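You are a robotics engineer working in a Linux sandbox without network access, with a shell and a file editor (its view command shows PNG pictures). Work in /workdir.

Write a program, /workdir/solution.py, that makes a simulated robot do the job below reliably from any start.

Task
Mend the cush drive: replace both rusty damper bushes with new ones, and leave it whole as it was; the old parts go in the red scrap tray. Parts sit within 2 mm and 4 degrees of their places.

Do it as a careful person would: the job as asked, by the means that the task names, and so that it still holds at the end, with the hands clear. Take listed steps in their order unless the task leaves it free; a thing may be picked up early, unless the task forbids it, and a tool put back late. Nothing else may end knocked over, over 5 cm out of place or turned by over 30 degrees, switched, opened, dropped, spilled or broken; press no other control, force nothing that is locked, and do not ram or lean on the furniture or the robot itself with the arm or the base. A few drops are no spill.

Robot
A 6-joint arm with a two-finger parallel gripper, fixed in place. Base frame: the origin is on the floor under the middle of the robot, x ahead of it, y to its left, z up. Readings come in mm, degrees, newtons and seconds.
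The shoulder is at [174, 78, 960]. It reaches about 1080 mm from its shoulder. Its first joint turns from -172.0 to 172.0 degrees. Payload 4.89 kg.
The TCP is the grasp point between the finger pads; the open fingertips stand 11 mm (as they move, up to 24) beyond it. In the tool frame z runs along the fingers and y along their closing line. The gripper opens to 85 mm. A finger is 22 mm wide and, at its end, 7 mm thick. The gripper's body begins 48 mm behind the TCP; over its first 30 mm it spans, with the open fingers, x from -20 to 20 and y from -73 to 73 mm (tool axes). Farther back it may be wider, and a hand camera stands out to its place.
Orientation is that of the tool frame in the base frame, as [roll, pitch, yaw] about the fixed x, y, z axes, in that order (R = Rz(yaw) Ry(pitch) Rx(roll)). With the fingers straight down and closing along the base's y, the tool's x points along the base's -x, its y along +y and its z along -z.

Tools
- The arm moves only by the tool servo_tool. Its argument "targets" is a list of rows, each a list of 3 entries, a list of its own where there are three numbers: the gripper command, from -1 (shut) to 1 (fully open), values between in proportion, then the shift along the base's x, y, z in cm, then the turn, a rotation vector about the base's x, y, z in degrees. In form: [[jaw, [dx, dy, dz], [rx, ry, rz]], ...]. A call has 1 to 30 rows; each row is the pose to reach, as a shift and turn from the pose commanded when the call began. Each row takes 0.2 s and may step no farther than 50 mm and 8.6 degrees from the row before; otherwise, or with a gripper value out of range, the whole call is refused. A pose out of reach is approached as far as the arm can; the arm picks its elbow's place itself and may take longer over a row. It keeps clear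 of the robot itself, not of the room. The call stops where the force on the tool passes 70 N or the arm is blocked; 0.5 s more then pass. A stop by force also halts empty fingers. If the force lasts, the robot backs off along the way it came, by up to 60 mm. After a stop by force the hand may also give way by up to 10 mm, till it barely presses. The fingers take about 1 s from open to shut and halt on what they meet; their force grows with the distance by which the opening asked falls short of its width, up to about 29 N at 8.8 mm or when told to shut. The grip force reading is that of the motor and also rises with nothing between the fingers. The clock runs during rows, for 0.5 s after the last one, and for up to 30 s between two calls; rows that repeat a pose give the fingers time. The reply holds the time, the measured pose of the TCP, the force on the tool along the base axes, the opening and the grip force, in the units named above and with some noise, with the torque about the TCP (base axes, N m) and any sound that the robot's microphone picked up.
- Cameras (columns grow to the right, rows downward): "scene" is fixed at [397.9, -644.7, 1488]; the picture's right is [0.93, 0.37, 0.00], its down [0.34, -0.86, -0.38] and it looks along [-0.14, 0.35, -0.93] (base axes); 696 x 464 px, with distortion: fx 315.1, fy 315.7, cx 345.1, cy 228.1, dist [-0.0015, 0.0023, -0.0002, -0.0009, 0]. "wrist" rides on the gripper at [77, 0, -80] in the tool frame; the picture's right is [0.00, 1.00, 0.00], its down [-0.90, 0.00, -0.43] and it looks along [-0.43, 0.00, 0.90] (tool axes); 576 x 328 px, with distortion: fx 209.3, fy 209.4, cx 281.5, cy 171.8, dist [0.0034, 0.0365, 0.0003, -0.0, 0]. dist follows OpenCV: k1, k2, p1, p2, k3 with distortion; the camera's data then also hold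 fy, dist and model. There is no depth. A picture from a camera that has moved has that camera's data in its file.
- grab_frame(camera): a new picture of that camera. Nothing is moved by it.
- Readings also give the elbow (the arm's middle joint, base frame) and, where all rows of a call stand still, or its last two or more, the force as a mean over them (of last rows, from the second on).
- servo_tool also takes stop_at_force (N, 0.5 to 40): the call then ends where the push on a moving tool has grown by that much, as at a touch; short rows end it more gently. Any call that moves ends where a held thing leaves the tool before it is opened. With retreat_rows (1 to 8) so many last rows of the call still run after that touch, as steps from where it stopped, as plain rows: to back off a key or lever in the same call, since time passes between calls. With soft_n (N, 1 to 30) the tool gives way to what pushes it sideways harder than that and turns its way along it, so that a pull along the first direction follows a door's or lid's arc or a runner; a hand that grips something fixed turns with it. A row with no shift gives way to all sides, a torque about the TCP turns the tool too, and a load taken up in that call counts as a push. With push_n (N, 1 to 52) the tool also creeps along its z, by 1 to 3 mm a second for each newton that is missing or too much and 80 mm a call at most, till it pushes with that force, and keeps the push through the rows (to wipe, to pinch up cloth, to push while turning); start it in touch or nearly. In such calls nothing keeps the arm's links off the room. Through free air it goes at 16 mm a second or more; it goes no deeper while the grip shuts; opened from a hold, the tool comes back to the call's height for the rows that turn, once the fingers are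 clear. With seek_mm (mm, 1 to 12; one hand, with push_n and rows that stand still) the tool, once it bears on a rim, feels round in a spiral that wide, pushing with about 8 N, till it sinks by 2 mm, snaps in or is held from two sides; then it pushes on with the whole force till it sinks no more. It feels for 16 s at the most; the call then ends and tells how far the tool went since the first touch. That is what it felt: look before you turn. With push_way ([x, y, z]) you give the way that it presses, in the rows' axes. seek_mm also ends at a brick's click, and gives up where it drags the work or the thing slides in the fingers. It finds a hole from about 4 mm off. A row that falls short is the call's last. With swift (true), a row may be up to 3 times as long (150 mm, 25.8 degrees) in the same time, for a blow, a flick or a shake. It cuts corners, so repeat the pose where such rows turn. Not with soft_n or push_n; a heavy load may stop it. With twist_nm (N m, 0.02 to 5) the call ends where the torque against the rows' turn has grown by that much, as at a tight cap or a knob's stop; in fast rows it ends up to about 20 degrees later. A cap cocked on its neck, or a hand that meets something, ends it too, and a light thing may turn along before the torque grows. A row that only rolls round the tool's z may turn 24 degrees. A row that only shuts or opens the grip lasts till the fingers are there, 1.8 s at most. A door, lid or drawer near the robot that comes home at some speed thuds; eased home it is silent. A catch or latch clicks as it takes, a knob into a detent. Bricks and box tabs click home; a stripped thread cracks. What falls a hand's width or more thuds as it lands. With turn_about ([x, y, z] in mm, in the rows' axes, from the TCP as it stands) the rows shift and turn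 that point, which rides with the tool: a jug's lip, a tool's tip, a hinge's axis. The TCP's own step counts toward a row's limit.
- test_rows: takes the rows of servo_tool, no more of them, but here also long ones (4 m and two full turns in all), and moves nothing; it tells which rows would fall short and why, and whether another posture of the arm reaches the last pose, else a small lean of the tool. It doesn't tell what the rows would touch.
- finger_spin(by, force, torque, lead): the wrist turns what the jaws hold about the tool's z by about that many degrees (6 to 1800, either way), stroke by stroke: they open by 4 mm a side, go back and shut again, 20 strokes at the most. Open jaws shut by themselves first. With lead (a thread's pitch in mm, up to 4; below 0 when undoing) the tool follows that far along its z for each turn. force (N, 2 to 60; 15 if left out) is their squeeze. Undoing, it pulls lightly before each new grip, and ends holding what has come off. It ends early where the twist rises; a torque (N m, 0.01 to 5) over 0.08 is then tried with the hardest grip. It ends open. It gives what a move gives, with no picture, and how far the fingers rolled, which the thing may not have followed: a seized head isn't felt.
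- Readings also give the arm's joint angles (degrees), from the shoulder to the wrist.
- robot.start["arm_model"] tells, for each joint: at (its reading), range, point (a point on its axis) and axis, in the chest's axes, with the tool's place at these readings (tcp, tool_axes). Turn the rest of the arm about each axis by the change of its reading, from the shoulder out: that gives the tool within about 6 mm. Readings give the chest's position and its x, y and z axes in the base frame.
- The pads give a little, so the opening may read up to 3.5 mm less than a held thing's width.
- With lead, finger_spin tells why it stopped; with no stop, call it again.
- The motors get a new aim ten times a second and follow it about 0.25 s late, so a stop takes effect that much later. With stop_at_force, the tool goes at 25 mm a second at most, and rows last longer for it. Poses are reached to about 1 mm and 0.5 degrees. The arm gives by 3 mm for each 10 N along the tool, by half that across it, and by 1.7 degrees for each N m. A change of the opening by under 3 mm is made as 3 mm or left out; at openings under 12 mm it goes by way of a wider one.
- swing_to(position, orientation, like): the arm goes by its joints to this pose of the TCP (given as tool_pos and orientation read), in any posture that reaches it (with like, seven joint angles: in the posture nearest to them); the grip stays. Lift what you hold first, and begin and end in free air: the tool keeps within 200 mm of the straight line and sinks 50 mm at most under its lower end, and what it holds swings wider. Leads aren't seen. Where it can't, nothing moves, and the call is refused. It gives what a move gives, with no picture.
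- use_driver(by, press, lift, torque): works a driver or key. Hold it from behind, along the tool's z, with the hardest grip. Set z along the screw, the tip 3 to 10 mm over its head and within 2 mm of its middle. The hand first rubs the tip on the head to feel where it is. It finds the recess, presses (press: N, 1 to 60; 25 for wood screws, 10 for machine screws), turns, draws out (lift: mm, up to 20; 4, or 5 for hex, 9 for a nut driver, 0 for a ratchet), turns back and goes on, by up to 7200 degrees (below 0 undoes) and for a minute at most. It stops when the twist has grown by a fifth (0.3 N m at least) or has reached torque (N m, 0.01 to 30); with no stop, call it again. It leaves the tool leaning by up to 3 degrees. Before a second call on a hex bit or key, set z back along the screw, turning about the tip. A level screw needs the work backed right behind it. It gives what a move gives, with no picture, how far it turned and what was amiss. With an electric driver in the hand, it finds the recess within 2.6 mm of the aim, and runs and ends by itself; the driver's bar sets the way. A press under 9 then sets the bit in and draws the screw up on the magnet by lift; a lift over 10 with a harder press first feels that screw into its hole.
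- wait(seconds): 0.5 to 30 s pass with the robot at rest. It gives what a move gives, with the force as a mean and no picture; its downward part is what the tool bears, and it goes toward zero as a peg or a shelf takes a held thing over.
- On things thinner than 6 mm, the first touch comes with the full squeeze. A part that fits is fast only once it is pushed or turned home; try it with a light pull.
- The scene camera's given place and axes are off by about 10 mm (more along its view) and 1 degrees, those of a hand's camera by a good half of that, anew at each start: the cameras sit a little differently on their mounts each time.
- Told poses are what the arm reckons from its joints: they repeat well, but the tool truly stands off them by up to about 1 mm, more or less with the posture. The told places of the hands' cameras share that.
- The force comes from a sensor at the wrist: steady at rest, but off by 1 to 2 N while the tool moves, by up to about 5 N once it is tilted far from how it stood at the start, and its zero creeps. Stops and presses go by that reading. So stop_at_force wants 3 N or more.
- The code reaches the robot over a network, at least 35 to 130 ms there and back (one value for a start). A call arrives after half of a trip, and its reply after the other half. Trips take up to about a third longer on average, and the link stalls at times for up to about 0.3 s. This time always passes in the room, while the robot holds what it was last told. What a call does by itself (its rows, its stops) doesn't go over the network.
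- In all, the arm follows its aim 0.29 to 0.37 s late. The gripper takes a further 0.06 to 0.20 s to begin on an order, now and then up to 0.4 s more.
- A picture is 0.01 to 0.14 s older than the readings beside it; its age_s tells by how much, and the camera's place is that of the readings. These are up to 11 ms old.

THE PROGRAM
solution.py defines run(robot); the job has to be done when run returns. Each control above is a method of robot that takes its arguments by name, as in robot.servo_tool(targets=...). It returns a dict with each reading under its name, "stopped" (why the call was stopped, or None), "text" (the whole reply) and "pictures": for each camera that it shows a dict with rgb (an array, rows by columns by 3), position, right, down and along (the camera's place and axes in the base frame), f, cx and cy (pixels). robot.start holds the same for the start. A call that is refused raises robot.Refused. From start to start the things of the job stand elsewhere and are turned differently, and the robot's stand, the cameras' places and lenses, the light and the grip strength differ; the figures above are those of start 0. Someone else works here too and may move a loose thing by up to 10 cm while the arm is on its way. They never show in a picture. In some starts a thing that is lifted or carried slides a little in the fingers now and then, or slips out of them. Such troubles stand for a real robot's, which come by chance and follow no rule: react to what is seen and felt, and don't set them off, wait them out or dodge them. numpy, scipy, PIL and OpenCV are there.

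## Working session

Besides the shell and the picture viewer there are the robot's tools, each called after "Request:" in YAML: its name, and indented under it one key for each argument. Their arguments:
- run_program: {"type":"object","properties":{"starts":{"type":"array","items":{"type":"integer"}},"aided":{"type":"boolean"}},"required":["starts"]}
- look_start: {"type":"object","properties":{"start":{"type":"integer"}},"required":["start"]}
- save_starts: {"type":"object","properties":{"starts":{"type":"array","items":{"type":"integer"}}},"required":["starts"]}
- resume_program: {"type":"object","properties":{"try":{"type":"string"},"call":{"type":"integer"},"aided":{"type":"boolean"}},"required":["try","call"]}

Start 0 reads:
clock: 0.0
tool_pos: [418.4, -288.3, 1150.4]
orientation: [-180.0, 0.0, -180.0]
contact_force: [0.0, 0.0, 0.0]
wrist_torque: [0.0, 0.0, 0.0]
opening: 85.1
grip_force: 0.0
joint angles: [-55.8, -7.0, 0.0, 95.5, 88.5, 90.0, -55.8]
elbow: [37.0, 47.0, 1382.1]
chest position: [-0.1, 0.1, 959.8]
chest axes: [[1.0, 0.0004, 0.0], [-0.0004, 1.0, 0.0], [0.0, 0.0, 1.0]]
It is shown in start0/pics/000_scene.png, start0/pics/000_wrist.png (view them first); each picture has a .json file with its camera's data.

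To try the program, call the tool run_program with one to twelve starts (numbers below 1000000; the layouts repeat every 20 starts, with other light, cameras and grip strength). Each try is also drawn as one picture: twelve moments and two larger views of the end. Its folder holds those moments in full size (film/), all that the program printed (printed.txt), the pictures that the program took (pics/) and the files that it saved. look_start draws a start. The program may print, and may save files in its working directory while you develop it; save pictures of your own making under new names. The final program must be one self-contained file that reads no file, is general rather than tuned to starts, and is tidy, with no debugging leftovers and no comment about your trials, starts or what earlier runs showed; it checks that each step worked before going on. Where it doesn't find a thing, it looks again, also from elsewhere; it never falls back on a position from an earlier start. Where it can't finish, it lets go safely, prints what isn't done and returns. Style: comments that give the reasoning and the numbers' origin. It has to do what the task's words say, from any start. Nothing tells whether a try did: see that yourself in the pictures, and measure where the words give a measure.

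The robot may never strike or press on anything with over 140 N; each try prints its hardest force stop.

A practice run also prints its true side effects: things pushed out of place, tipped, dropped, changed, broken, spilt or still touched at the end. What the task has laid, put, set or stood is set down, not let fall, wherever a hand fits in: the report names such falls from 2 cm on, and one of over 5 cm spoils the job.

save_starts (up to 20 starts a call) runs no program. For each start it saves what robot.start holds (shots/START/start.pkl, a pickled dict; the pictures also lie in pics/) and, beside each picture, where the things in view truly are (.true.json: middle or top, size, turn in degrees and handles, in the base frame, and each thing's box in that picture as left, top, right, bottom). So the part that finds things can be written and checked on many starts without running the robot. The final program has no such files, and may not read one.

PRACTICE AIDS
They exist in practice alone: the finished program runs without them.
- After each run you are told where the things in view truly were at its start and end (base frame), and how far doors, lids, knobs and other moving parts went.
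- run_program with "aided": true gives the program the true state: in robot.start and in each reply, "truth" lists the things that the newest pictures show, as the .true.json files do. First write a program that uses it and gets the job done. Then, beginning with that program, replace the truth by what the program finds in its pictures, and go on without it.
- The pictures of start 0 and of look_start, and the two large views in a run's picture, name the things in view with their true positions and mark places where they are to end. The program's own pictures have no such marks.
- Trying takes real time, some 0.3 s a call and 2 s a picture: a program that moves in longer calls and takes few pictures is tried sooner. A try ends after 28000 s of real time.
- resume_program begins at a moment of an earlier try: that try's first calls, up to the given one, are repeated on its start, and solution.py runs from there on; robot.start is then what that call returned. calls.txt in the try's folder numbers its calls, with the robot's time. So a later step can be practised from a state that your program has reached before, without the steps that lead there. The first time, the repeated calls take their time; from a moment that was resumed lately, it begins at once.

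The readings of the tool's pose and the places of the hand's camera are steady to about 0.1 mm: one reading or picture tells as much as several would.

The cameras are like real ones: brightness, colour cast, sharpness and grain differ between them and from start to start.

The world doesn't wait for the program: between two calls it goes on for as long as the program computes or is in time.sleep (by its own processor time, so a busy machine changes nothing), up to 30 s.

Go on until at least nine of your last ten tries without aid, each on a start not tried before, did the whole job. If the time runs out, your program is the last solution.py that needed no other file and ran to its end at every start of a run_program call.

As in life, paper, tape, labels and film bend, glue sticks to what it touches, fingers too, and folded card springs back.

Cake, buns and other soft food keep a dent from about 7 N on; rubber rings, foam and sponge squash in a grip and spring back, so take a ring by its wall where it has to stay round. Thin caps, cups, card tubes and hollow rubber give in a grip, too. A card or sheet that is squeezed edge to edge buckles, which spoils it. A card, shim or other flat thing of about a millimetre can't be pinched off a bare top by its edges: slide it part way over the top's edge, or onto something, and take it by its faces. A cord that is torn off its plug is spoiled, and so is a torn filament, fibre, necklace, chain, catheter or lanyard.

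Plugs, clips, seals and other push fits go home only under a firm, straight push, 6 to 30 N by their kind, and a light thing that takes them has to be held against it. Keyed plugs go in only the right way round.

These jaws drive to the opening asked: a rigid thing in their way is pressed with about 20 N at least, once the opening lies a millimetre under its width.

```bash
cd /workdir; ls -laR . | head -50; cat start0/pics/*.json; nproc; free -g; python3 -V
```

```text
.:
total 16
drwxr-xr-x  4 agent agent 4096 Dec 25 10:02 .
drwxr-xr-x 22 root  root  4096 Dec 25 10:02 ..
drwxr-xr-x  2 agent agent 4096 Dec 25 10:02 pics
drwxr-xr-x  3 agent agent 4096 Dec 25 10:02 start0

./pics:
total 8
drwxr-xr-x 2 agent agent 4096 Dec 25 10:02 .
drwxr-xr-x 4 agent agent 4096 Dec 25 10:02 ..

./start0:
total 12
drwxr-xr-x 3 agent agent 4096 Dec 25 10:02 .
drwxr-xr-x 4 agent agent 4096 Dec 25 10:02 ..
drwxr-xr-x 2 agent agent 4096 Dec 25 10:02 pics

./start0/pics:
total 708
drwxr-xr-x 2 agent agent   4096 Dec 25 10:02 .
drwxr-xr-x 3 agent agent   4096 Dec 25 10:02 ..
-rw-r--r-- 1 agent agent    275 Jan  1  1970 000_scene.json
-rw-r--r-- 1 agent agent 427991 Jan  1  1970 000_scene.png
-rw-r--r-- 1 agent agent    271 Jan  1  1970 000_wrist.json
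-rw-r--r-- 1 agent agent 277033 Jan  1  1970 000_wrist.png
{"position": [397.9, -644.7, 1488.0], "right": [0.9302, 0.3669, 0.0], "down": [0.3398, -0.8615, -0.3774], "along": [-0.1385, 0.351, -0.9261], "f": 315.1, "cx": 345.1, "cy": 228.1, "fy": 315.7, "dist": [-0.0015, 0.0023, -0.0002, -0.0009, 0], "model": "radial", "age_s": 0.033}{"position": [341.8, -287.7, 1231.2], "right": [-0.0018, 1.0, -0.0017], "down": [0.9032, 0.0024, 0.4293], "along": [0.4293, -0.0007, -0.9032], "f": 209.3, "cx": 281.5, "cy": 171.8, "fy": 209.4, "dist": [0.0034, 0.0365, 0.0003, -0.0, 0], "model": "radial", "age_s": 0.027}2
               total        used        free      shared  buff/cache   available
Mem:               3           0           3           0           0           3
Swap:              0           0           0
Python 3.13.15
```

View /workdir/start0/pics/000_scene.png

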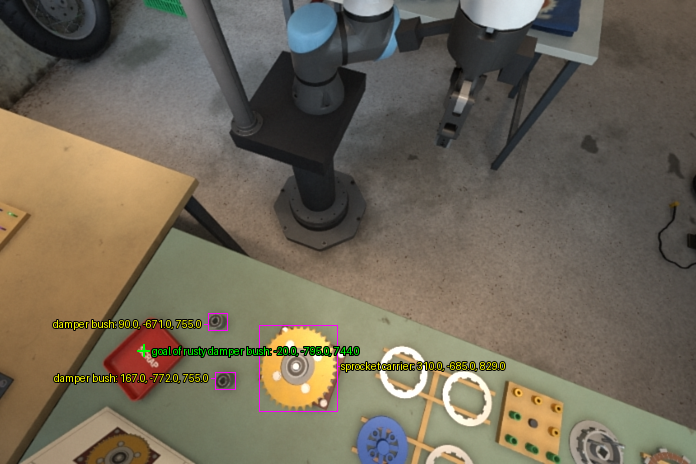

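View /workdir/start0/pics/000_wrist.png

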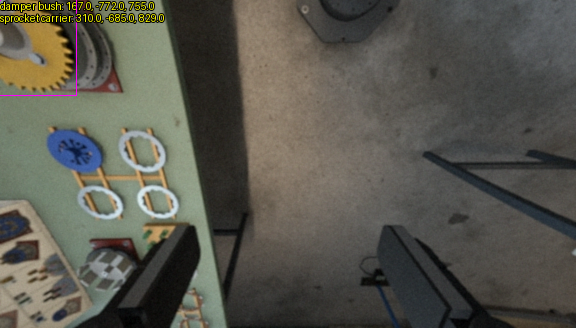

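Request:
save_starts:
  starts: [0,1,2,3,4,5,6,7,8,9,10,11,12,13,14,15,16,17,18,19]

```text
shots/0: start.pkl, pics/000_scene.true.json, pics/000_wrist.true.json
shots/1: start.pkl, pics/000_scene.true.json, pics/000_wrist.true.json
shots/2: start.pkl, pics/000_scene.true.json, pics/000_wrist.true.json
shots/3: start.pkl, pics/000_scene.true.json, pics/000_wrist.true.json
shots/4: start.pkl, pics/000_scene.true.json, pics/000_wrist.true.json
shots/5: start.pkl, pics/000_scene.true.json, pics/000_wrist.true.json
shots/6: start.pkl, pics/000_scene.true.json, pics/000_wrist.true.json
shots/7: start.pkl, pics/000_scene.true.json, pics/000_wrist.true.json
shots/8: start.pkl, pics/000_scene.true.json, pics/000_wrist.true.json
shots/9: start.pkl, pics/000_scene.true.json, pics/000_wrist.true.json
shots/10: start.pkl, pics/000_scene.true.json, pics/000_wrist.true.json
shots/11: start.pkl, pics/000_scene.true.json, pics/000_wrist.true.json
shots/12: start.pkl, pics/000_scene.true.json, pics/000_wrist.true.json
shots/13: start.pkl, pics/000_scene.true.json, pics/000_wrist.true.json
shots/14: start.pkl, pics/000_scene.true.json, pics/000_wrist.true.json
shots/15: start.pkl, pics/000_scene.true.json, pics/000_wrist.true.json
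shots/16: start.pkl, pics/000_scene.true.json, pics/000_wrist.true.json
shots/17: start.pkl, pics/000_scene.true.json, pics/000_wrist.true.json
shots/18: start.pkl, pics/000_scene.true.json, pics/000_wrist.true.json
shots/19: start.pkl, pics/000_scene.true.json, pics/000_wrist.true.json
```

Request:
look_start:
  start: 1

```text
clock: 0.0
tool_pos: [400.3, -165.1, 1049.3]
orientation: [-180.0, 0.0, 179.9]
contact_force: [0.0, 0.0, 0.0]
wrist_torque: [0.0, 0.0, 0.0]
opening: 85.1
grip_force: 0.0
joint angles: [-46.6, -18.0, 0.0, 118.7, 100.7, 90.1, -46.5]
elbow: [-25.0, 100.0, 1363.9]
chest position: [0.1, 0.1, 960.0]
chest axes: [[1.0, -0.0004, 0.0], [0.0004, 1.0, 0.0], [0.0, 0.0, 1.0]]
pictures: runs/002_start1/pics/000_scene.png, runs/002_start1/pics/000_wrist.png
```

```bash
cd /workdir; ls -R shots/0 runs; for i in 0 1 2; do cat shots/$i/pics/*.true.json; echo; done; python3 -c "
import pickle
d=pickle.load(open('shots/0/start.pkl','rb'))
for k,v in d.items():
    if k=='pictures':
        for c,p in v.items(): print(c,{a:(b.shape if a=='rgb' else b) for a,b in p.items()})
    else: print(k,repr(v))
"; pip list 2>/dev/null
```

```text
runs:
002_start1

runs/002_start1:
pics

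runs/002_start1/pics:
000_scene.json
000_scene.png
000_wrist.json
000_wrist.png

shots/0:
pics
start.pkl

shots/0/pics:
000_scene.json
000_scene.png
000_scene.true.json
000_wrist.json
000_wrist.png
000_wrist.true.json
{"time_s": 0.0, "things": [{"name": "damper bush", "centre": [167.0, -772.0, 755.0], "size": [32.0, 32.0, 31.0], "yaw": 7.0, "tilt": 0, "foot_top_z": [740.0, 771.0], "box": [215, 372, 235, 389]}, {"name": "damper bush", "centre": [90.0, -671.0, 755.0], "size": [32.0, 32.0, 31.0], "yaw": -130.0, "tilt": 0, "foot_top_z": [740.0, 771.0], "box": [208, 313, 227, 330]}, {"name": "sprocket carrier", "centre": [310.0, -685.0, 829.0], "size": [152.0, 152.0, 54.0], "yaw": -180.0, "tilt": 0, "foot_top_z": [802.0, 856.0], "box": [259, 325, 337, 411]}, {"name": "cush scrap", "top": [-20.0, -795.0, 744.0], "size": [114.0, 124.0], "yaw": -19.0}]}{"time_s": 0.0, "things": [{"name": "damper bush", "centre": [167.0, -772.0, 755.0], "size": [32.0, 32.0, 31.0], "yaw": 7.0, "tilt": 0, "foot_top_z": [740.0, 771.0], "box": [-177, -153, -67, -90]}, {"name": "damper bush", "centre": [90.0, -671.0, 755.0], "size": [32.0, 32.0, 31.0], "yaw": -130.0, "tilt": 0, "foot_top_z": [740.0, 771.0]}, {"name": "sprocket carrier", "centre": [310.0, -685.0, 829.0], "size": [152.0, 152.0, 54.0], "yaw": -180.0, "tilt": 0, "foot_top_z": [802.0, 856.0], "box": [-130, -79, 76, 95]}, {"name": "cush scrap", "top": [-20.0, -795.0, 744.0], "size": [114.0, 124.0], "yaw": -19.0}]}
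{"time_s": 0.0, "things": [{"name": "damper bush", "centre": [684.0, 86.0, 755.0], "size": [32.0, 32.0, 31.0], "yaw": 179.0, "tilt": 0, "foot_top_z": [740.0, 771.0], "box": [202, 287, 221, 305]}, {"name": "damper bush", "centre": [550.0, -45.0, 755.0], "size": [32.0, 32.0, 31.0], "yaw": -29.0, "tilt": 0, "foot_top_z": [740.0, 771.0], "box": [265, 238, 279, 255]}, {"name": "damper bush", "centre": [505.0, 280.0, 807.0], "size": [32.0, 32.0, 31.0], "yaw": -90.0, "tilt": 0, "foot_top_z": [792.0, 823.0]}, {"name": "sprocket carrier", "centre": [535.0, 310.0, 829.0], "size": [152.0, 152.0, 54.0], "yaw": -90.0, "tilt": 0, "foot_top_z": [802.0, 856.0], "box": [219, 340, 305, 431]}, {"name": "cush scrap", "top": [539.0, 129.0, 744.0], "size": [114.0, 124.0], "yaw": 63.0}, {"name": "red scrap tray", "centre": [539.0, 129.0, 753.0], "size": [120.0, 130.0, 26.0], "yaw": 63.0, "tilt": 0, "foot_top_z": [740.0, 766.0], "box": [235, 277, 309, 343]}]}{"time_s": 0.0, "things": [{"name": "damper bush", "centre": [684.0, 86.0, 755.0], "size": [32.0, 32.0, 31.0], "yaw": 179.0, "tilt": 0, "foot_top_z": [740.0, 771.0]}, {"name": "damper bush", "centre": [550.0, -45.0, 755.0], "size": [32.0, 32.0, 31.0], "yaw": -29.0, "tilt": 0, "foot_top_z": [740.0, 771.0], "box": [332, 185, 352, 206]}, {"name": "damper bush", "centre": [505.0, 280.0, 807.0], "size": [32.0, 32.0, 31.0], "yaw": -90.0, "tilt": 0, "foot_top_z": [792.0, 823.0], "box": [550, 181, 584, 200]}, {"name": "sprocket carrier", "centre": [535.0, 310.0, 829.0], "size": [152.0, 152.0, 54.0], "yaw": -90.0, "tilt": 0, "foot_top_z": [802.0, 856.0], "box": [529, 171, 721, 269]}, {"name": "cush scrap", "top": [539.0, 129.0, 744.0], "size": [114.0, 124.0], "yaw": 63.0}, {"name": "red scrap tray", "centre": [539.0, 129.0, 753.0], "size": [120.0, 130.0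, 26.0], "yaw": 63.0, "tilt": 0, "foot_top_z": [740.0, 766.0], "box": [384, 150, 482, 228]}]}
{"time_s": 0.0, "things": [{"name": "damper bush", "centre": [664.0, 405.0, 755.0], "size": [32.0, 32.0, 31.0], "yaw": 117.0, "tilt": 0, "foot_top_z": [740.0, 771.0], "box": [259, 171, 278, 192]}, {"name": "damper bush", "centre": [425.0, 568.0, 755.0], "size": [32.0, 32.0, 31.0], "yaw": 94.0, "tilt": 0, "foot_top_z": [740.0, 771.0], "box": [276, 302, 297, 326]}, {"name": "sprocket carrier", "centre": [301.0, 527.0, 829.0], "size": [152.0, 152.0, 54.0], "yaw": -45.0, "tilt": 0, "foot_top_z": [802.0, 856.0], "box": [305, 283, 415, 395]}, {"name": "cush scrap", "top": [491.0, 354.0, 744.0], "size": [114.0, 124.0], "yaw": 168.0}, {"name": "steel plate", "centre": [106.0, 626.0, 750.0], "size": [102.0, 102.0, 2.0], "yaw": -24.0, "tilt": 0, "foot_top_z": [749.0, 751.0]}, {"name": "pressure plate", "centre": [208.0, 728.0, 760.0], "size": [102.0, 102.0, 22.0], "yaw": -35.0, "tilt": 0, "foot_top_z": [749.0, 771.0]}, {"name": "plate rest", "centre": [107.0, 727.0, 744.0], "size": [250.0, 208.0, 9.0], "yaw": -45.0, "tilt": 0, "foot_top_z": [740.0, 749.0], "box": [329, 461, 436, 466]}, {"name": "steel plate", "centre": [7.0, 725.0, 750.0], "size": [102.0, 102.0, 2.0], "yaw": -38.0, "tilt": 0, "foot_top_z": [749.0, 751.0]}]}{"time_s": 0.0, "things": [{"name": "damper bush", "centre": [664.0, 405.0, 755.0], "size": [32.0, 32.0, 31.0], "yaw": 117.0, "tilt": 0, "foot_top_z": [740.0, 771.0], "box": [245, 275, 258, 293]}, {"name": "damper bush", "centre": [425.0, 568.0, 755.0], "size": [32.0, 32.0, 31.0], "yaw": 94.0, "tilt": 0, "foot_top_z": [740.0, 771.0], "box": [308, 213, 323, 224]}, {"name": "sprocket carrier", "centre": [301.0, 527.0, 829.0], "size": [152.0, 152.0, 54.0], "yaw": -45.0, "tilt":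 0, "foot_top_z": [802.0, 856.0], "box": [259, 142, 347, 219]}, {"name": "cush scrap", "top": [491.0, 354.0, 744.0], "size": [114.0, 124.0], "yaw": 168.0}, {"name": "steel plate", "centre": [106.0, 626.0, 750.0], "size": [102.0, 102.0, 2.0], "yaw": -24.0, "tilt": 0, "foot_top_z": [749.0, 751.0], "box": [331, 21, 395, 92]}, {"name": "pressure plate", "centre": [208.0, 728.0, 760.0], "size": [102.0, 102.0, 22.0], "yaw": -35.0, "tilt": 0, "foot_top_z": [749.0, 771.0], "box": [379, 90, 439, 146]}, {"name": "plate rest", "centre": [107.0, 727.0, 744.0], "size": [250.0, 208.0, 9.0], "yaw": -45.0, "tilt": 0, "foot_top_z": [740.0, 749.0], "box": [324, -100, 572, 150]}, {"name": "steel plate", "centre": [7.0, 725.0, 750.0], "size": [102.0, 102.0, 2.0], "yaw": -38.0, "tilt": 0, "foot_top_z": [749.0, 751.0], "box": [407, -88, 507, 22]}]}
stopped None
text 'clock: 0.0\ntool_pos: [418.4, -288.3, 1150.4]\norientation: [-180.0, 0.0, -180.0]\ncontact_force: [0.0, 0.0, 0.0]\nwrist_torque: [0.0, 0.0, 0.0]\nopening: 85.1\ngrip_force: 0.0\njoint angles: [-55.8, -7.0, 0.0, 95.5, 88.5, 90.0, -55.8]\nelbow: [37.0, 47.0, 1382.1]\nchest position: [-0.1, 0.1, 959.8]\nchest axes: [[1.0, 0.0004, 0.0], [-0.0004, 1.0, 0.0], [0.0, 0.0, 1.0]]'
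clock 0.0
tool_pos [418.4, -288.3, 1150.4]
orientation [-180.0, 0.0, -180.0]
contact_force [0.0, 0.0, 0.0]
wrist_torque [0.0, 0.0, 0.0]
opening 85.1
grip_force 0.0
joint angles [-55.8, -7.0, 0.0, 95.5, 88.5, 90.0, -55.8]
elbow [37.0, 47.0, 1382.1]
chest position [-0.1, 0.1, 959.8]
chest axes [[1.0, 0.0004, 0.0], [-0.0004, 1.0, 0.0], [0.0, 0.0, 1.0]]
scene {'position': array([ 397.9, -644.7, 1488. ]), 'right': array([0.9302, 0.3669, 0.    ]), 'down': array([ 0.3398, -0.8615, -0.3774]), 'along': array([-0.1385,  0.351 , -0.9261]), 'f': 315.1, 'cx': 345.1, 'cy': 228.1, 'fy': 315.7, 'dist': array([-0.0015,  0.0023, -0.0002, -0.0009,  0.    ]), 'model': 'radial', 'age_s': 0.033, 'rgb': (464, 696, 3)}
wrist {'position': array([ 341.8, -287.7, 1231.2]), 'right': array([-0.0018,  1.    , -0.0017]), 'down': array([0.9032, 0.0024, 0.4293]), 'along': array([ 4.293e-01, -7.000e-04, -9.032e-01]), 'f': 209.3, 'cx': 281.5, 'cy': 171.8, 'fy': 209.4, 'dist': array([ 0.0034,  0.0365,  0.0003, -0.    ,  0.    ]), 'model': 'radial', 'age_s': 0.027, 'rgb': (328, 576, 3)}
arm_model {'at': [-55.76, -7.0, 0.0, 95.45, 88.47, 90.02, -55.78], 'range': [[-170.0, 170.0], [-95.0, 112.0], [0.0, 0.0], [2.0, 164.0], [-66.0, 273.0], [-170.0, 170.0], [-175.0, 175.0]], 'point': [[60.0, 0.0, 0.0], [174.1, 77.6, 0.0], [174.1, 77.6, 0.0], [36.6, 46.8, 421.8], [257.1, -277.2, 432.4], [362.1, -205.8, 432.4], [418.3, -288.5, 332.4]], 'axis': [[0.0, 0.0, 1.0], [0.8267, 0.5626, 0.0], [0.0, 0.0, 0.0], [0.8267, 0.5626, 0.0], [-0.8267, -0.5626, 0.0], [-0.5626, 0.8267, -0.0003], [-0.0002, -0.0005, -1.0]], 'slides': [False, False, False, False, False, False, False], 'tcp': [418.3, -288.5, 190.4], 'tool_axes': [[-1.0, -0.0003, 0.0002], [-0.0003, 1.0, -0.0005], [-0.0002, -0.0005, -1.0]]}
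```

View /workdir/runs/002_start1/pics/000_scene.png

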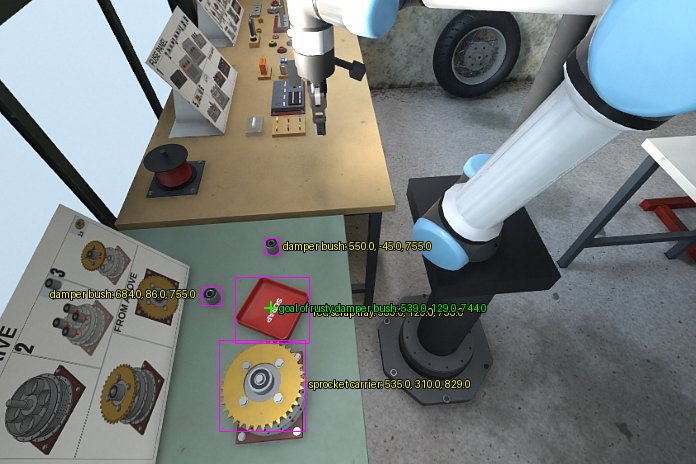

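```bash
cd /workdir; mkdir -p dev; cat > dev/mont.py <<'E'
import sys,cv2,numpy as np
def mont(files,cols,out,scale=1.0,labels=None):
    ims=[cv2.imread(f) if isinstance(f,str) else f for f in files]
    ims=[cv2.resize(i,None,fx=scale,fy=scale,interpolation=cv2.INTER_CUBIC if scale>1 else cv2.INTER_AREA) for i in ims]
    h=max(i.shape[0] for i in ims);w=max(i.shape[1] for i in ims)
    rows=(len(ims)+cols-1)//cols
    M=np.zeros((rows*h,cols*w,3),np.uint8)
    for k,i in enumerate(ims):
        r,c=divmod(k,cols);M[r*h:r*h+i.shape[0],c*w:c*w+i.shape[1]]=i
        cv2.putText(M,str(labels[k] if labels else k),(c*w+3,r*h+15),0,0.5,(0,255,255),1)
    cv2.imwrite(out,M)
if __name__=='__main__':
    mont(sys.argv[4:],int(sys.argv[2]),sys.argv[1],float(sys.argv[3]),[f.split('/')[-1][:-4] for f in sys.argv[4:]])
E
cd dev; python3 -c "
from mont import *
for a in range(0,20,6):
    L=list(range(a,min(20,a+6)))
    mont([f'../shots/{i}/pics/000_scene.png' for i in L],3,f'sc{a}.png',0.95,L)
"
cd ..; python3 -c "
import json,pickle,numpy as np
for i in range(20):
    d=pickle.load(open(f'shots/{i}/start.pkl','rb'))
    print(i,d['tool_pos'],d['orientation'],'cam',d['pictures']['scene']['position'],d['pictures']['scene']['f'],d['pictures']['scene']['rgb'].shape,d['pictures']['wrist']['f'],d['pictures']['wrist']['rgb'].shape,d['chest position'])
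    T=json.load(open(f'shots/{i}/pics/000_scene.true.json'))['things']
    print('    ',[(t['name'][:8],[int(x) for x in t.get('centre',t.get('top'))],int(t['yaw'])) for t in T if any(k in t['name'] for k in ['bush','carrier','cush'])])
"
```

```text
0 [418.4, -288.3, 1150.4] [-180.0, 0.0, -180.0] cam [ 397.9 -644.7 1488. ] 315.1 (464, 696, 3) 209.3 (328, 576, 3) [-0.1, 0.1, 959.8]
     [('damper b', [167, -772, 755], 7), ('damper b', [90, -671, 755], -130), ('sprocket', [310, -685, 829], -180), ('cush scr', [-20, -795, 744], -19)]
1 [400.3, -165.1, 1049.3] [-180.0, 0.0, 179.9] cam [ 399.2  490.8 1490.1] 347.0 (464, 696, 3) 209.3 (328, 576, 3) [0.1, 0.1, 960.0]
     [('damper b', [684, 86, 755], 179), ('damper b', [550, -45, 755], -29), ('damper b', [505, 280, 807], -90), ('sprocket', [535, 310, 829], -90), ('cush scr', [539, 129, 744], 63)]
2 [202.1, 486.2, 1076.3] [179.9, 0.0, 180.0] cam [ 225.5  644.1 1329.3] 351.8 (464, 696, 3) 209.3 (328, 576, 3) [0.1, -0.1, 960.0]
     [('damper b', [664, 405, 755], 117), ('damper b', [425, 568, 755], 94), ('sprocket', [301, 527, 829], -45), ('cush scr', [491, 354, 744], 168)]
3 [547.0, -214.8, 1076.3] [-180.0, 0.0, 180.0] cam [ 398.6  639.3 1491.4] 317.2 (464, 696, 3) 209.3 (328, 576, 3) [0.1, 0.1, 960.0]
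     [('damper b', [705, 85, 755], -52), ('damper b', [545, 41, 755], 102), ('damper b', [555, 180, 807], -90), ('sprocket', [585, 210, 829], -90), ('cush scr', [669, -156, 744], -112)]
4 [604.9, 73.5, 1097.0] [-180.0, 0.1, 179.9] cam [ 409.4  644.5 1491.6] 296.9 (464, 696, 3) 209.3 (328, 576, 3) [0.1, 0.1, 960.0]
     [('damper b', [822, 99, 755], -138), ('damper b', [795, -2, 755], 49), ('sprocket', [685, 210, 829], -90), ('cush scr', [651, -49, 744], 147)]
5 [-24.9, 504.2, 1119.3] [-180.0, 0.0, -180.0] cam [ 395.1  506.7 1489.4] 283.9 (464, 696, 3) 209.3 (328, 576, 3) [-0.2, -0.1, 959.9]
     [('damper b', [362, 664, 755], -18), ('damper b', [440, 559, 755], 132), ('sprocket', [230, 668, 829], -45), ('cush scr', [288, 498, 744], -84)]
6 [386.7, 276.1, 1121.9] [-180.0, -0.1, 179.9] cam [ 396.8  644.5 1488.3] 364.9 (464, 696, 3) 209.3 (328, 576, 3) [-0.0, -0.1, 959.8]
     [('damper b', [283, 500, 755], -175), ('damper b', [639, 526, 755], 54), ('damper b', [194, 591, 807], -45), ('sprocket', [195, 633, 829], -45), ('cush scr', [471, 424, 744], -46)]
7 [553.9, -85.8, 1106.2] [-180.0, 0.1, 179.9] cam [ 411.2  495.2 1493.1] 309.5 (464, 696, 3) 209.3 (328, 576, 3) [-0.1, 0.1, 959.9]
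     [('damper b', [818, 59, 755], 95), ('damper b', [648, 160, 755], 66), ('damper b', [705, 280, 807], -90), ('sprocket', [735, 310, 829], -90), ('cush scr', [768, -58, 744], -92)]
8 [398.9, -497.5, 1094.0] [-180.0, 0.0, -180.0] cam [  56.5 -650.8 1488.4] 273.1 (464, 696, 3) 209.3 (328, 576, 3) [-0.1, 0.0, 960.1]
     [('damper b', [346, -611, 755], 117), ('damper b', [238, -565, 755], 154), ('sprocket', [510, -585, 829], -180), ('cush scr', [130, -600, 744], -1), ('cush dri', [385, -859, 873], -175)]
9 [558.0, -53.5, 1068.5] [-180.0, 0.0, 180.0] cam [ 409.3  644.2 1491.6] 330.4 (464, 696, 3) 209.3 (328, 576, 3) [0.2, -0.0, 960.1]
     [('damper b', [793, 16, 755], 118), ('damper b', [830, -202, 755], -159), ('sprocket', [635, 210, 829], -90), ('cush scr', [595, 36, 744], 94)]
10 [131.2, 470.3, 1093.5] [179.9, 0.0, 180.0] cam [ 396.3  501.4 1487.4] 287.9 (464, 696, 3) 209.3 (328, 576, 3) [-0.2, -0.0, 960.0]
     [('damper b', [633, 623, 755], 49), ('damper b', [337, 666, 755], 132), ('sprocket', [265, 774, 829], -45), ('cush scr', [444, 576, 744], -126)]
11 [378.7, -370.1, 1055.8] [180.0, 0.0, -179.9] cam [ 396.4 -642.8 1489.2] 275.8 (464, 696, 3) 209.3 (328, 576, 3) [0.1, 0.3, 959.9]
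     [('damper b', [561, -402, 755], 148), ('damper b', [379, -568, 755], -97), ('sprocket', [597, -230, 829], -135), ('cush scr', [405, -347, 744], -53), ('cush dri', [644, -571, 873], -131)]
12 [12.0, 560.4, 1139.8] [180.0, 0.0, -180.0] cam [ 216.5  497.2 1487.5] 302.8 (464, 696, 3) 209.3 (328, 576, 3) [-0.0, -0.1, 960.2]
     [('damper b', [576, 398, 755], 139), ('damper b', [492, 395, 755], -80), ('sprocket', [300, 527, 829], -45), ('cush scr', [537, 262, 744], -45)]
13 [401.5, -299.3, 1107.4] [179.9, 0.0, -180.0] cam [ 407.1  489.2 1334.2] 300.0 (464, 696, 3) 209.3 (328, 576, 3) [0.1, -0.1, 960.0]
     [('damper b', [875, 37, 755], -146), ('damper b', [896, -166, 755], -34), ('damper b', [705, 180, 807], -90), ('sprocket', [735, 210, 829], -90), ('cush scr', [742, -86, 744], -21)]
14 [562.3, 178.1, 1089.2] [-180.0, 0.0, -180.0] cam [ 228.8  493.5 1491.6] 299.4 (464, 696, 3) 209.3 (328, 576, 3) [-0.1, 0.1, 959.9]
     [('damper b', [718, 181, 755], 176), ('damper b', [663, 80, 755], -147), ('sprocket', [635, 310, 829], -90), ('cush scr', [704, -123, 744], -57)]
15 [605.5, -145.7, 1053.4] [180.0, 0.0, 180.0] cam [ 398.4  489.2 1491.6] 298.1 (464, 696, 3) 209.3 (328, 576, 3) [0.1, 0.1, 959.9]
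     [('damper b', [639, -77, 755], 114), ('damper b', [645, 47, 755], -138), ('damper b', [505, 180, 807], -90), ('sprocket', [535, 210, 829], -90), ('cush scr', [498, -4, 744], 121), ('cush dri', [878, 46, 873], -97)]
16 [-160.3, -759.0, 1058.2] [-180.0, 0.0, -179.9] cam [ 395.1 -507.9 1330.2] 300.9 (464, 696, 3) 209.3 (328, 576, 3) [-0.1, 0.1, 960.0]
     [('damper b', [236, -777, 755], -12), ('damper b', [242, -637, 755], 70), ('damper b', [381, -655, 807], -180), ('sprocket', [410, -685, 829], -180), ('rusty da', [381, -715, 807], -180), ('cush scr', [55, -665, 744], -180)]
17 [271.1, -450.5, 1131.1] [-180.0, 0.0, -180.0] cam [ 405.5 -646.8 1488.3] 284.1 (464, 696, 3) 209.3 (328, 576, 3) [-0.1, 0.1, 959.9]
     [('damper b', [457, -322, 755], 63), ('damper b', [534, -330, 755], 129), ('sprocket', [668, -159, 829], -135), ('cush scr', [430, -445, 744], 48)]
18 [607.4, 112.7, 1091.6] [-180.0, 0.0, 179.9] cam [ 399.8  490.1 1330.6] 321.5 (464, 696, 3) 209.3 (328, 576, 3) [-0.1, -0.1, 960.2]
     [('damper b', [617, 39, 755], -104), ('damper b', [637, 164, 755], -174), ('sprocket', [535, 310, 829], -90), ('cush scr', [490, 123, 744], 54), ('cush dri', [878, 154, 873], -77)]
19 [556.7, -64.7, 1063.1] [179.9, -0.1, -180.0] cam [ 407.1  495.  1489.7] 276.3 (464, 696, 3) 209.3 (328, 576, 3) [-0.1, -0.1, 959.9]
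     [('damper b', [695, -7, 755], 150), ('damper b', [697, 87, 755], 42), ('damper b', [555, 280, 807], -90), ('sprocket', [585, 310, 829], -90), ('cush scr', [553, 135, 744], -51)]
```

View /workdir/dev/sc0.png

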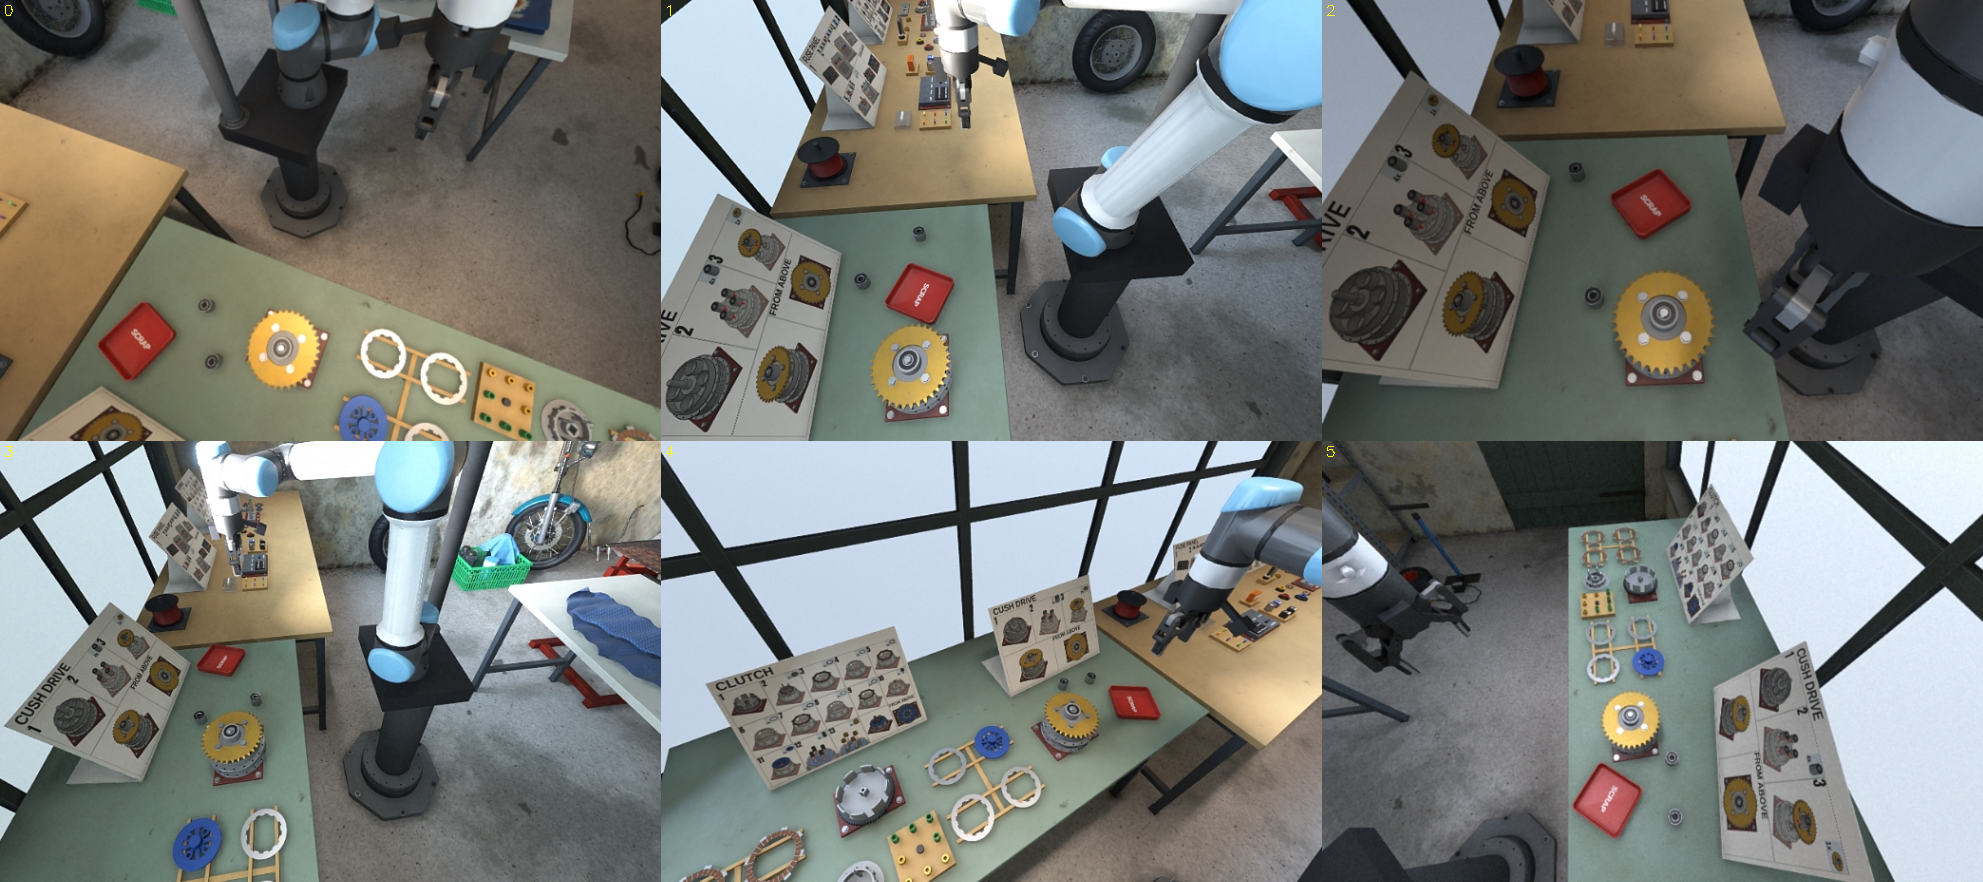

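View /workdir/dev/sc6.png

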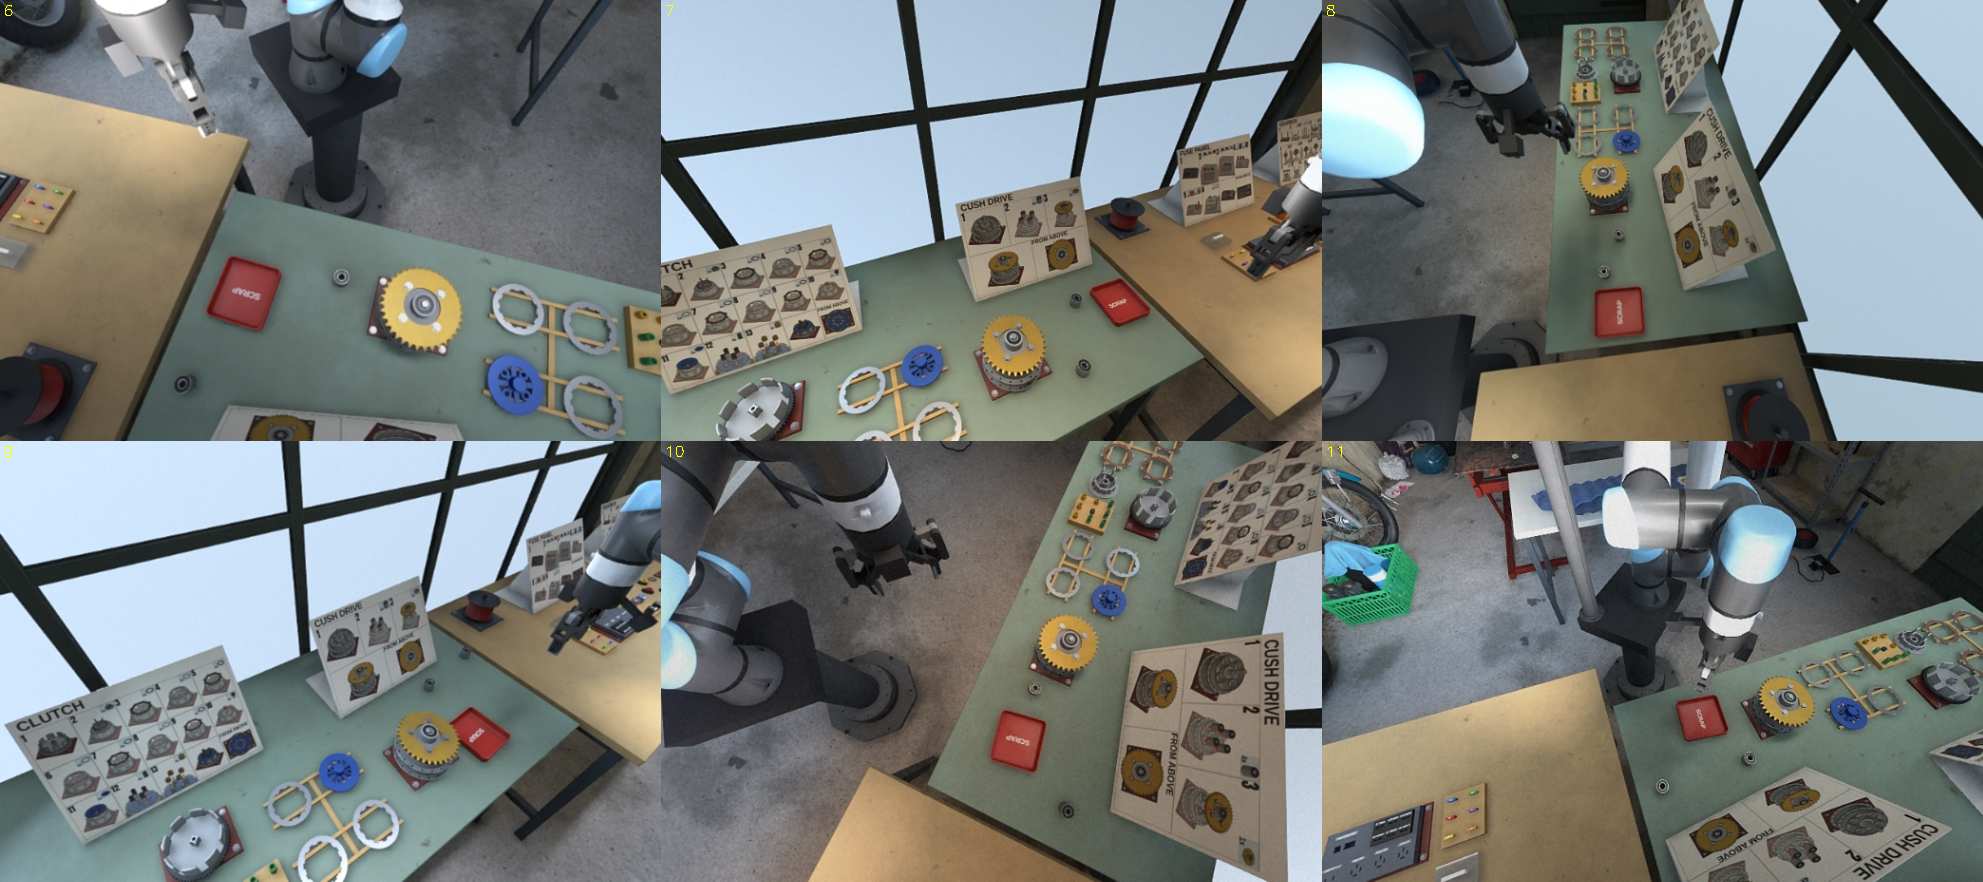

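View /workdir/dev/sc12.png

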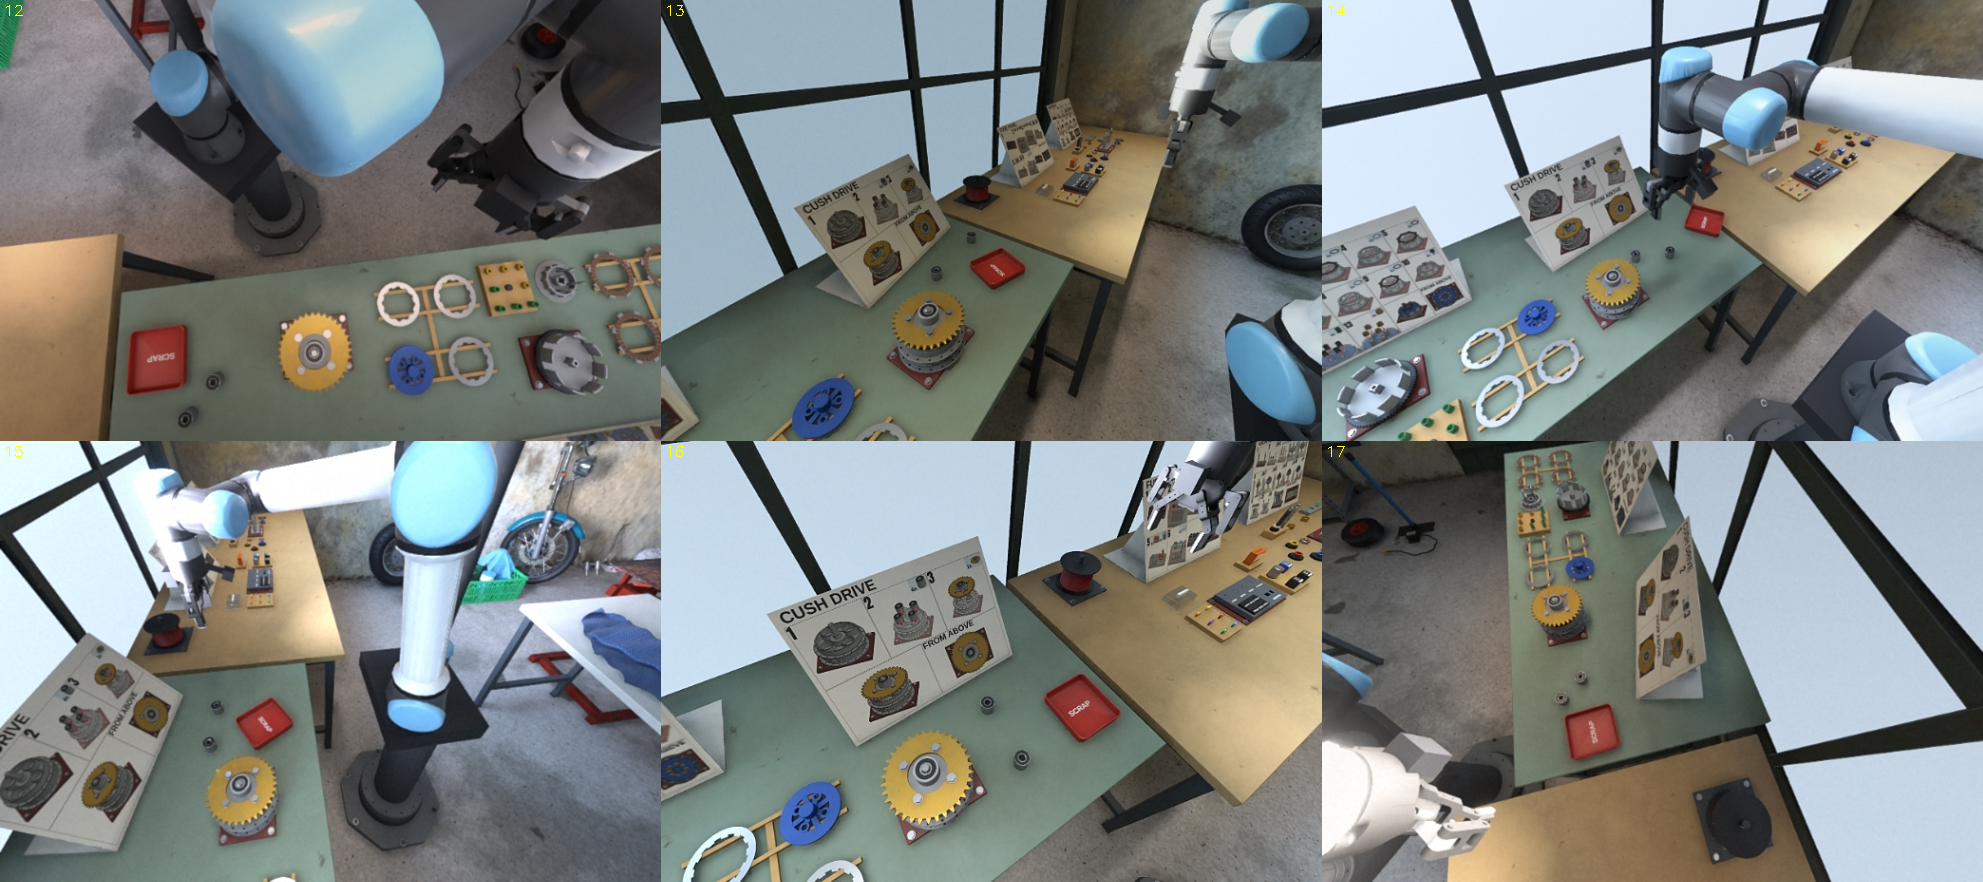

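```bash
cd /workdir; cat > dev/base.py <<'E'
import numpy as np, cv2, pickle
from scipy.spatial.transform import Rotation as Rot
def unit(v): v=np.asarray(v,float); return v/np.linalg.norm(v)
def down(yaw,tilt=0.0):
    """tool pointing down, tool x (camera side) toward heading yaw; tilt>0 leans so that camera looks straight down at 25"""
    a=np.radians(yaw)
    x=np.array([np.cos(a),np.sin(a),0]); z=np.array([0,0,-1.]); y=np.cross(z,x)
    return np.column_stack([x,y,z])@Rot.from_euler('y',tilt,degrees=True).as_matrix()
class Arm:
    def __init__(s,robot):
        s.r=robot; s.take(robot.start); s.jaw=np.clip(robot.start['opening']/42.5-1,-1,1); s.n=0
        s.cp=s.p.copy(); s.cR=s.R.copy()
    def take(s,rep):
        s.rep=rep; s.p=np.array(rep['tool_pos'],float); s.R=Rot.from_euler('xyz',rep['orientation'],degrees=True).as_matrix()
        s.F=np.array(rep['contact_force']); return rep
    def rows(s,p,R,step=40,ang=7,jaw=None):
        d=np.asarray(p,float)-s.cp; rv=Rot.from_matrix(R@s.cR.T).as_rotvec(degrees=True)
        n=int(max(1,np.ceil(np.linalg.norm(d)/step),np.ceil(np.linalg.norm(rv)/ang)))
        return n,d,rv
    def move(s,p,R=None,step=40,ang=7,**kw):
        R=s.cR if R is None else R
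        while True:
            n,d,rv=s.rows(p,R,step,ang)
            m=min(n,30)
            rows=[[float(s.jaw),(d*(k+1)/n/10).tolist(),(rv*(k+1)/n).tolist()] for k in range(m)]
            rep=s.take(s.r.servo_tool(targets=rows,**kw))
            if rep['stopped']:
                print('STOP',rep['stopped']); s.cp=s.p.copy(); s.cR=s.R.copy(); return rep
            s.cp=s.cp+d*m/n; s.cR=Rot.from_rotvec(rv*m/n,degrees=True).as_matrix()@s.cR
            if m==n: return rep
    def grip(s,mm,n=1):
        s.jaw=float(np.clip(mm/42.5-1,-1,1))
        return s.take(s.r.servo_tool(targets=[[s.jaw,[0,0,0],[0,0,0]]]*n))
    def snap(s,name,cam='wrist'):
        rep=s.r.grab_frame(camera=cam)
        pickle.dump(rep,open(f'{name}.pkl','wb'))
        cv2.imwrite(f'{name}.png',rep['pictures'][cam]['rgb'][:,:,::-1])
        return rep
    def look(s,target,dist,yaw,tilt):
        R=down(yaw,tilt); al=R@np.array([-0.43,0,0.903])
        p=np.asarray(target)-al*dist-R@np.array([77,0,-80.])
        return p,R
E
cat dev/base.py > solution.py; cat >> solution.py <<'E'
def run(robot):
    A=Arm(robot)
    T=robot.start['truth']; print(T)
    c=np.array([535,310,856.])
    r=A.move([520,100,1050],down(180)); print(r['text'], r.keys())
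    p,R=A.look([878,110,880],260,180,-25); print(p); A.move(p,R); A.snap('card')
    p,R=A.look([878,170,900],200,180,-25); print(p); A.move(p,R); A.snap('card2')
    p,R=A.look([878,30,900],200,180,-25); print(p); A.move(p,R); A.snap('card3')
    A.move([520,200,1000],down(180))
    p,R=A.look(c,190,180,0); A.move(p,R); r=A.snap('top0'); print(r['text']); print(r.keys())
    A.move(c+[0,0,40],down(180)); A.snap('top1')
    p,R=A.look(c,150,180,25); A.move(p,R); A.snap('top2')
    A.move([450,310,950],down(180))
    p,R=A.look(c-[0,0,55],250,180,-40); print(p); A.move(p,R); A.snap('side')
    A.move([450,310,1000],down(180))
    A.move([550,-45,1000],down(180))
    A.move([550,-45,810],down(180)); A.snap('bush')
    A.move([550,-45,900],down(180)); A.move([539,129,900]); A.snap('tray'); print(A.rep['text'])
E
```

```text
(no output)
```

Request:
run_program:
  starts: [1]
  aided: true

```text
start 1: the program ran to its end; ended at 27 s after 24 calls; force stops 0; side effects: none; picture: runs/003_start1/film.png
truly, at the start (base frame, mm): damper bush middle [684.0, 86.0, 755.0], turned 179.0 degrees; damper bush middle [550.0, -45.0, 755.0], turned -29.0 degrees; damper bush middle [505.0, 280.0, 807.0], turned -90.0 degrees; sprocket carrier middle [535.0, 310.0, 829.0], turned -90.0 degrees; cush scrap top [539.0, 129.0, 744.0], turned 63.0 degrees; red scrap tray middle [539.0, 129.0, 753.0], turned 63.0 degrees
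truly, at the end (base frame, mm): damper bush middle [684.0, 86.0, 755.0], turned 179.0 degrees; damper bush middle [550.0, -45.0, 755.0], turned -29.0 degrees; damper bush middle [505.0, 280.0, 807.0], turned -90.0 degrees; sprocket carrier middle [535.0, 310.0, 829.0], turned -90.0 degrees; cush scrap top [539.0, 129.0, 744.0], turned 63.0 degrees; red scrap tray middle [539.0, 129.0, 753.0], turned 63.0 degrees; cush drive leaflet middle [844.0, 205.0, 873.0], turned -87.0 degrees; pressure plate middle [612.0, 518.0, 760.0], turned -80.0 degrees; steel plate middle [468.0, 518.0, 750.0], turned -69.0 degrees
[{'name': 'damper bush', 'centre': [684.0, 86.0, 755.0], 'size': [32.0, 32.0, 31.0], 'yaw': 179.0, 'tilt': 0, 'foot_top_z': [740.0, 771.0]}, {'name': 'damper bush', 'centre': [550.0, -45.0, 755.0], 'size': [32.0, 32.0, 31.0], 'yaw': -29.0, 'tilt': 0, 'foot_top_z': [740.0, 771.0]}, {'name': 'damper bush', 'centre': [505.0, 280.0, 807.0], 'size': [32.0, 32.0, 31.0], 'yaw': -90.0, 'tilt': 0, 'foot_top_z': [792.0, 823.0]}, {'name': 'sprocket carrier', 'centre': [535.0, 310.0, 829.0], 'size': [152.0, 152.0, 54.0], 'yaw': -90.0, 'tilt': 0, 'foot_top_z': [802.0, 856.0]}, {'name': 'cush scrap', 'top': [539.0, 129.0, 744.0], 'size': [114.0, 124.0], 'yaw': 63.0}, {'name': 'red scrap tray', 'centre': [539.0, 129.0, 753.0], 'size': [120.0, 130.0, 26.0], 'yaw': 63.0, 'tilt': 0, 'foot_top_z': [740.0, 766.0]}]
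clock: 2.4
tool_pos: [520.2, 100.1, 1049.7]
orientation: [-179.9, -0.1, 179.9]
contact_force: [0.0, -0.6, 0.7]
wrist_torque: [0.1, 0.02, 0.02]
opening: 85.1
grip_force: 0.0
joint angles: [-4.2, -3.9, 0.0, 107.5, 103.5, 90.1, -4.1]
elbow: [31.9, 8.8, 1384.0]
joints allow a turn about the tool's z of: [180.0, -170.0]
chest position: [0.1, 0.1, 960.0]
chest axes: [[1.0, 0.0001, 0.0], [-0.0001, 1.0, 0.0], [0.0, 0.0, 1.0]] dict_keys(['stopped', 'text', 'clock', 'tool_pos', 'orientation', 'contact_force', 'wrist_torque', 'opening', 'grip_force', 'joint angles', 'elbow', "joints allow a turn about the tool's z of", 'chest position', 'chest axes', 'truth', 'pictures'])
[ 781.04763446  110.         1005.57120377]
[827.32783279 170.         987.37099902]
[827.32783279  30.         987.37099902]
taken
dict_keys(['stopped', 'text', 'taken', 'truth', 'pictures'])
[417.94935037 310.         893.04595549]
clock: 26.6
tool_pos: [539.3, 129.8, 900.1]
orientation: [-179.7, 0.0, -179.9]
contact_force: [0.1, -0.4, 0.7]
wrist_torque: [0.07, 0.02, 0.0]
opening: 85.1
grip_force: 0.0
joint angles: [-0.4, 9.0, 0.0, 118.3, 127.3, 90.2, -0.5]
elbow: [126.9, 6.9, 1380.0]
joints allow a turn about the tool's z of: [170.0, -170.0]
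chest position: [0.0, 0.2, 960.0]
chest axes: [[1.0, 0.0001, 0.0], [-0.0001, 1.0, 0.0], [0.0, 0.0, 1.0]]
```

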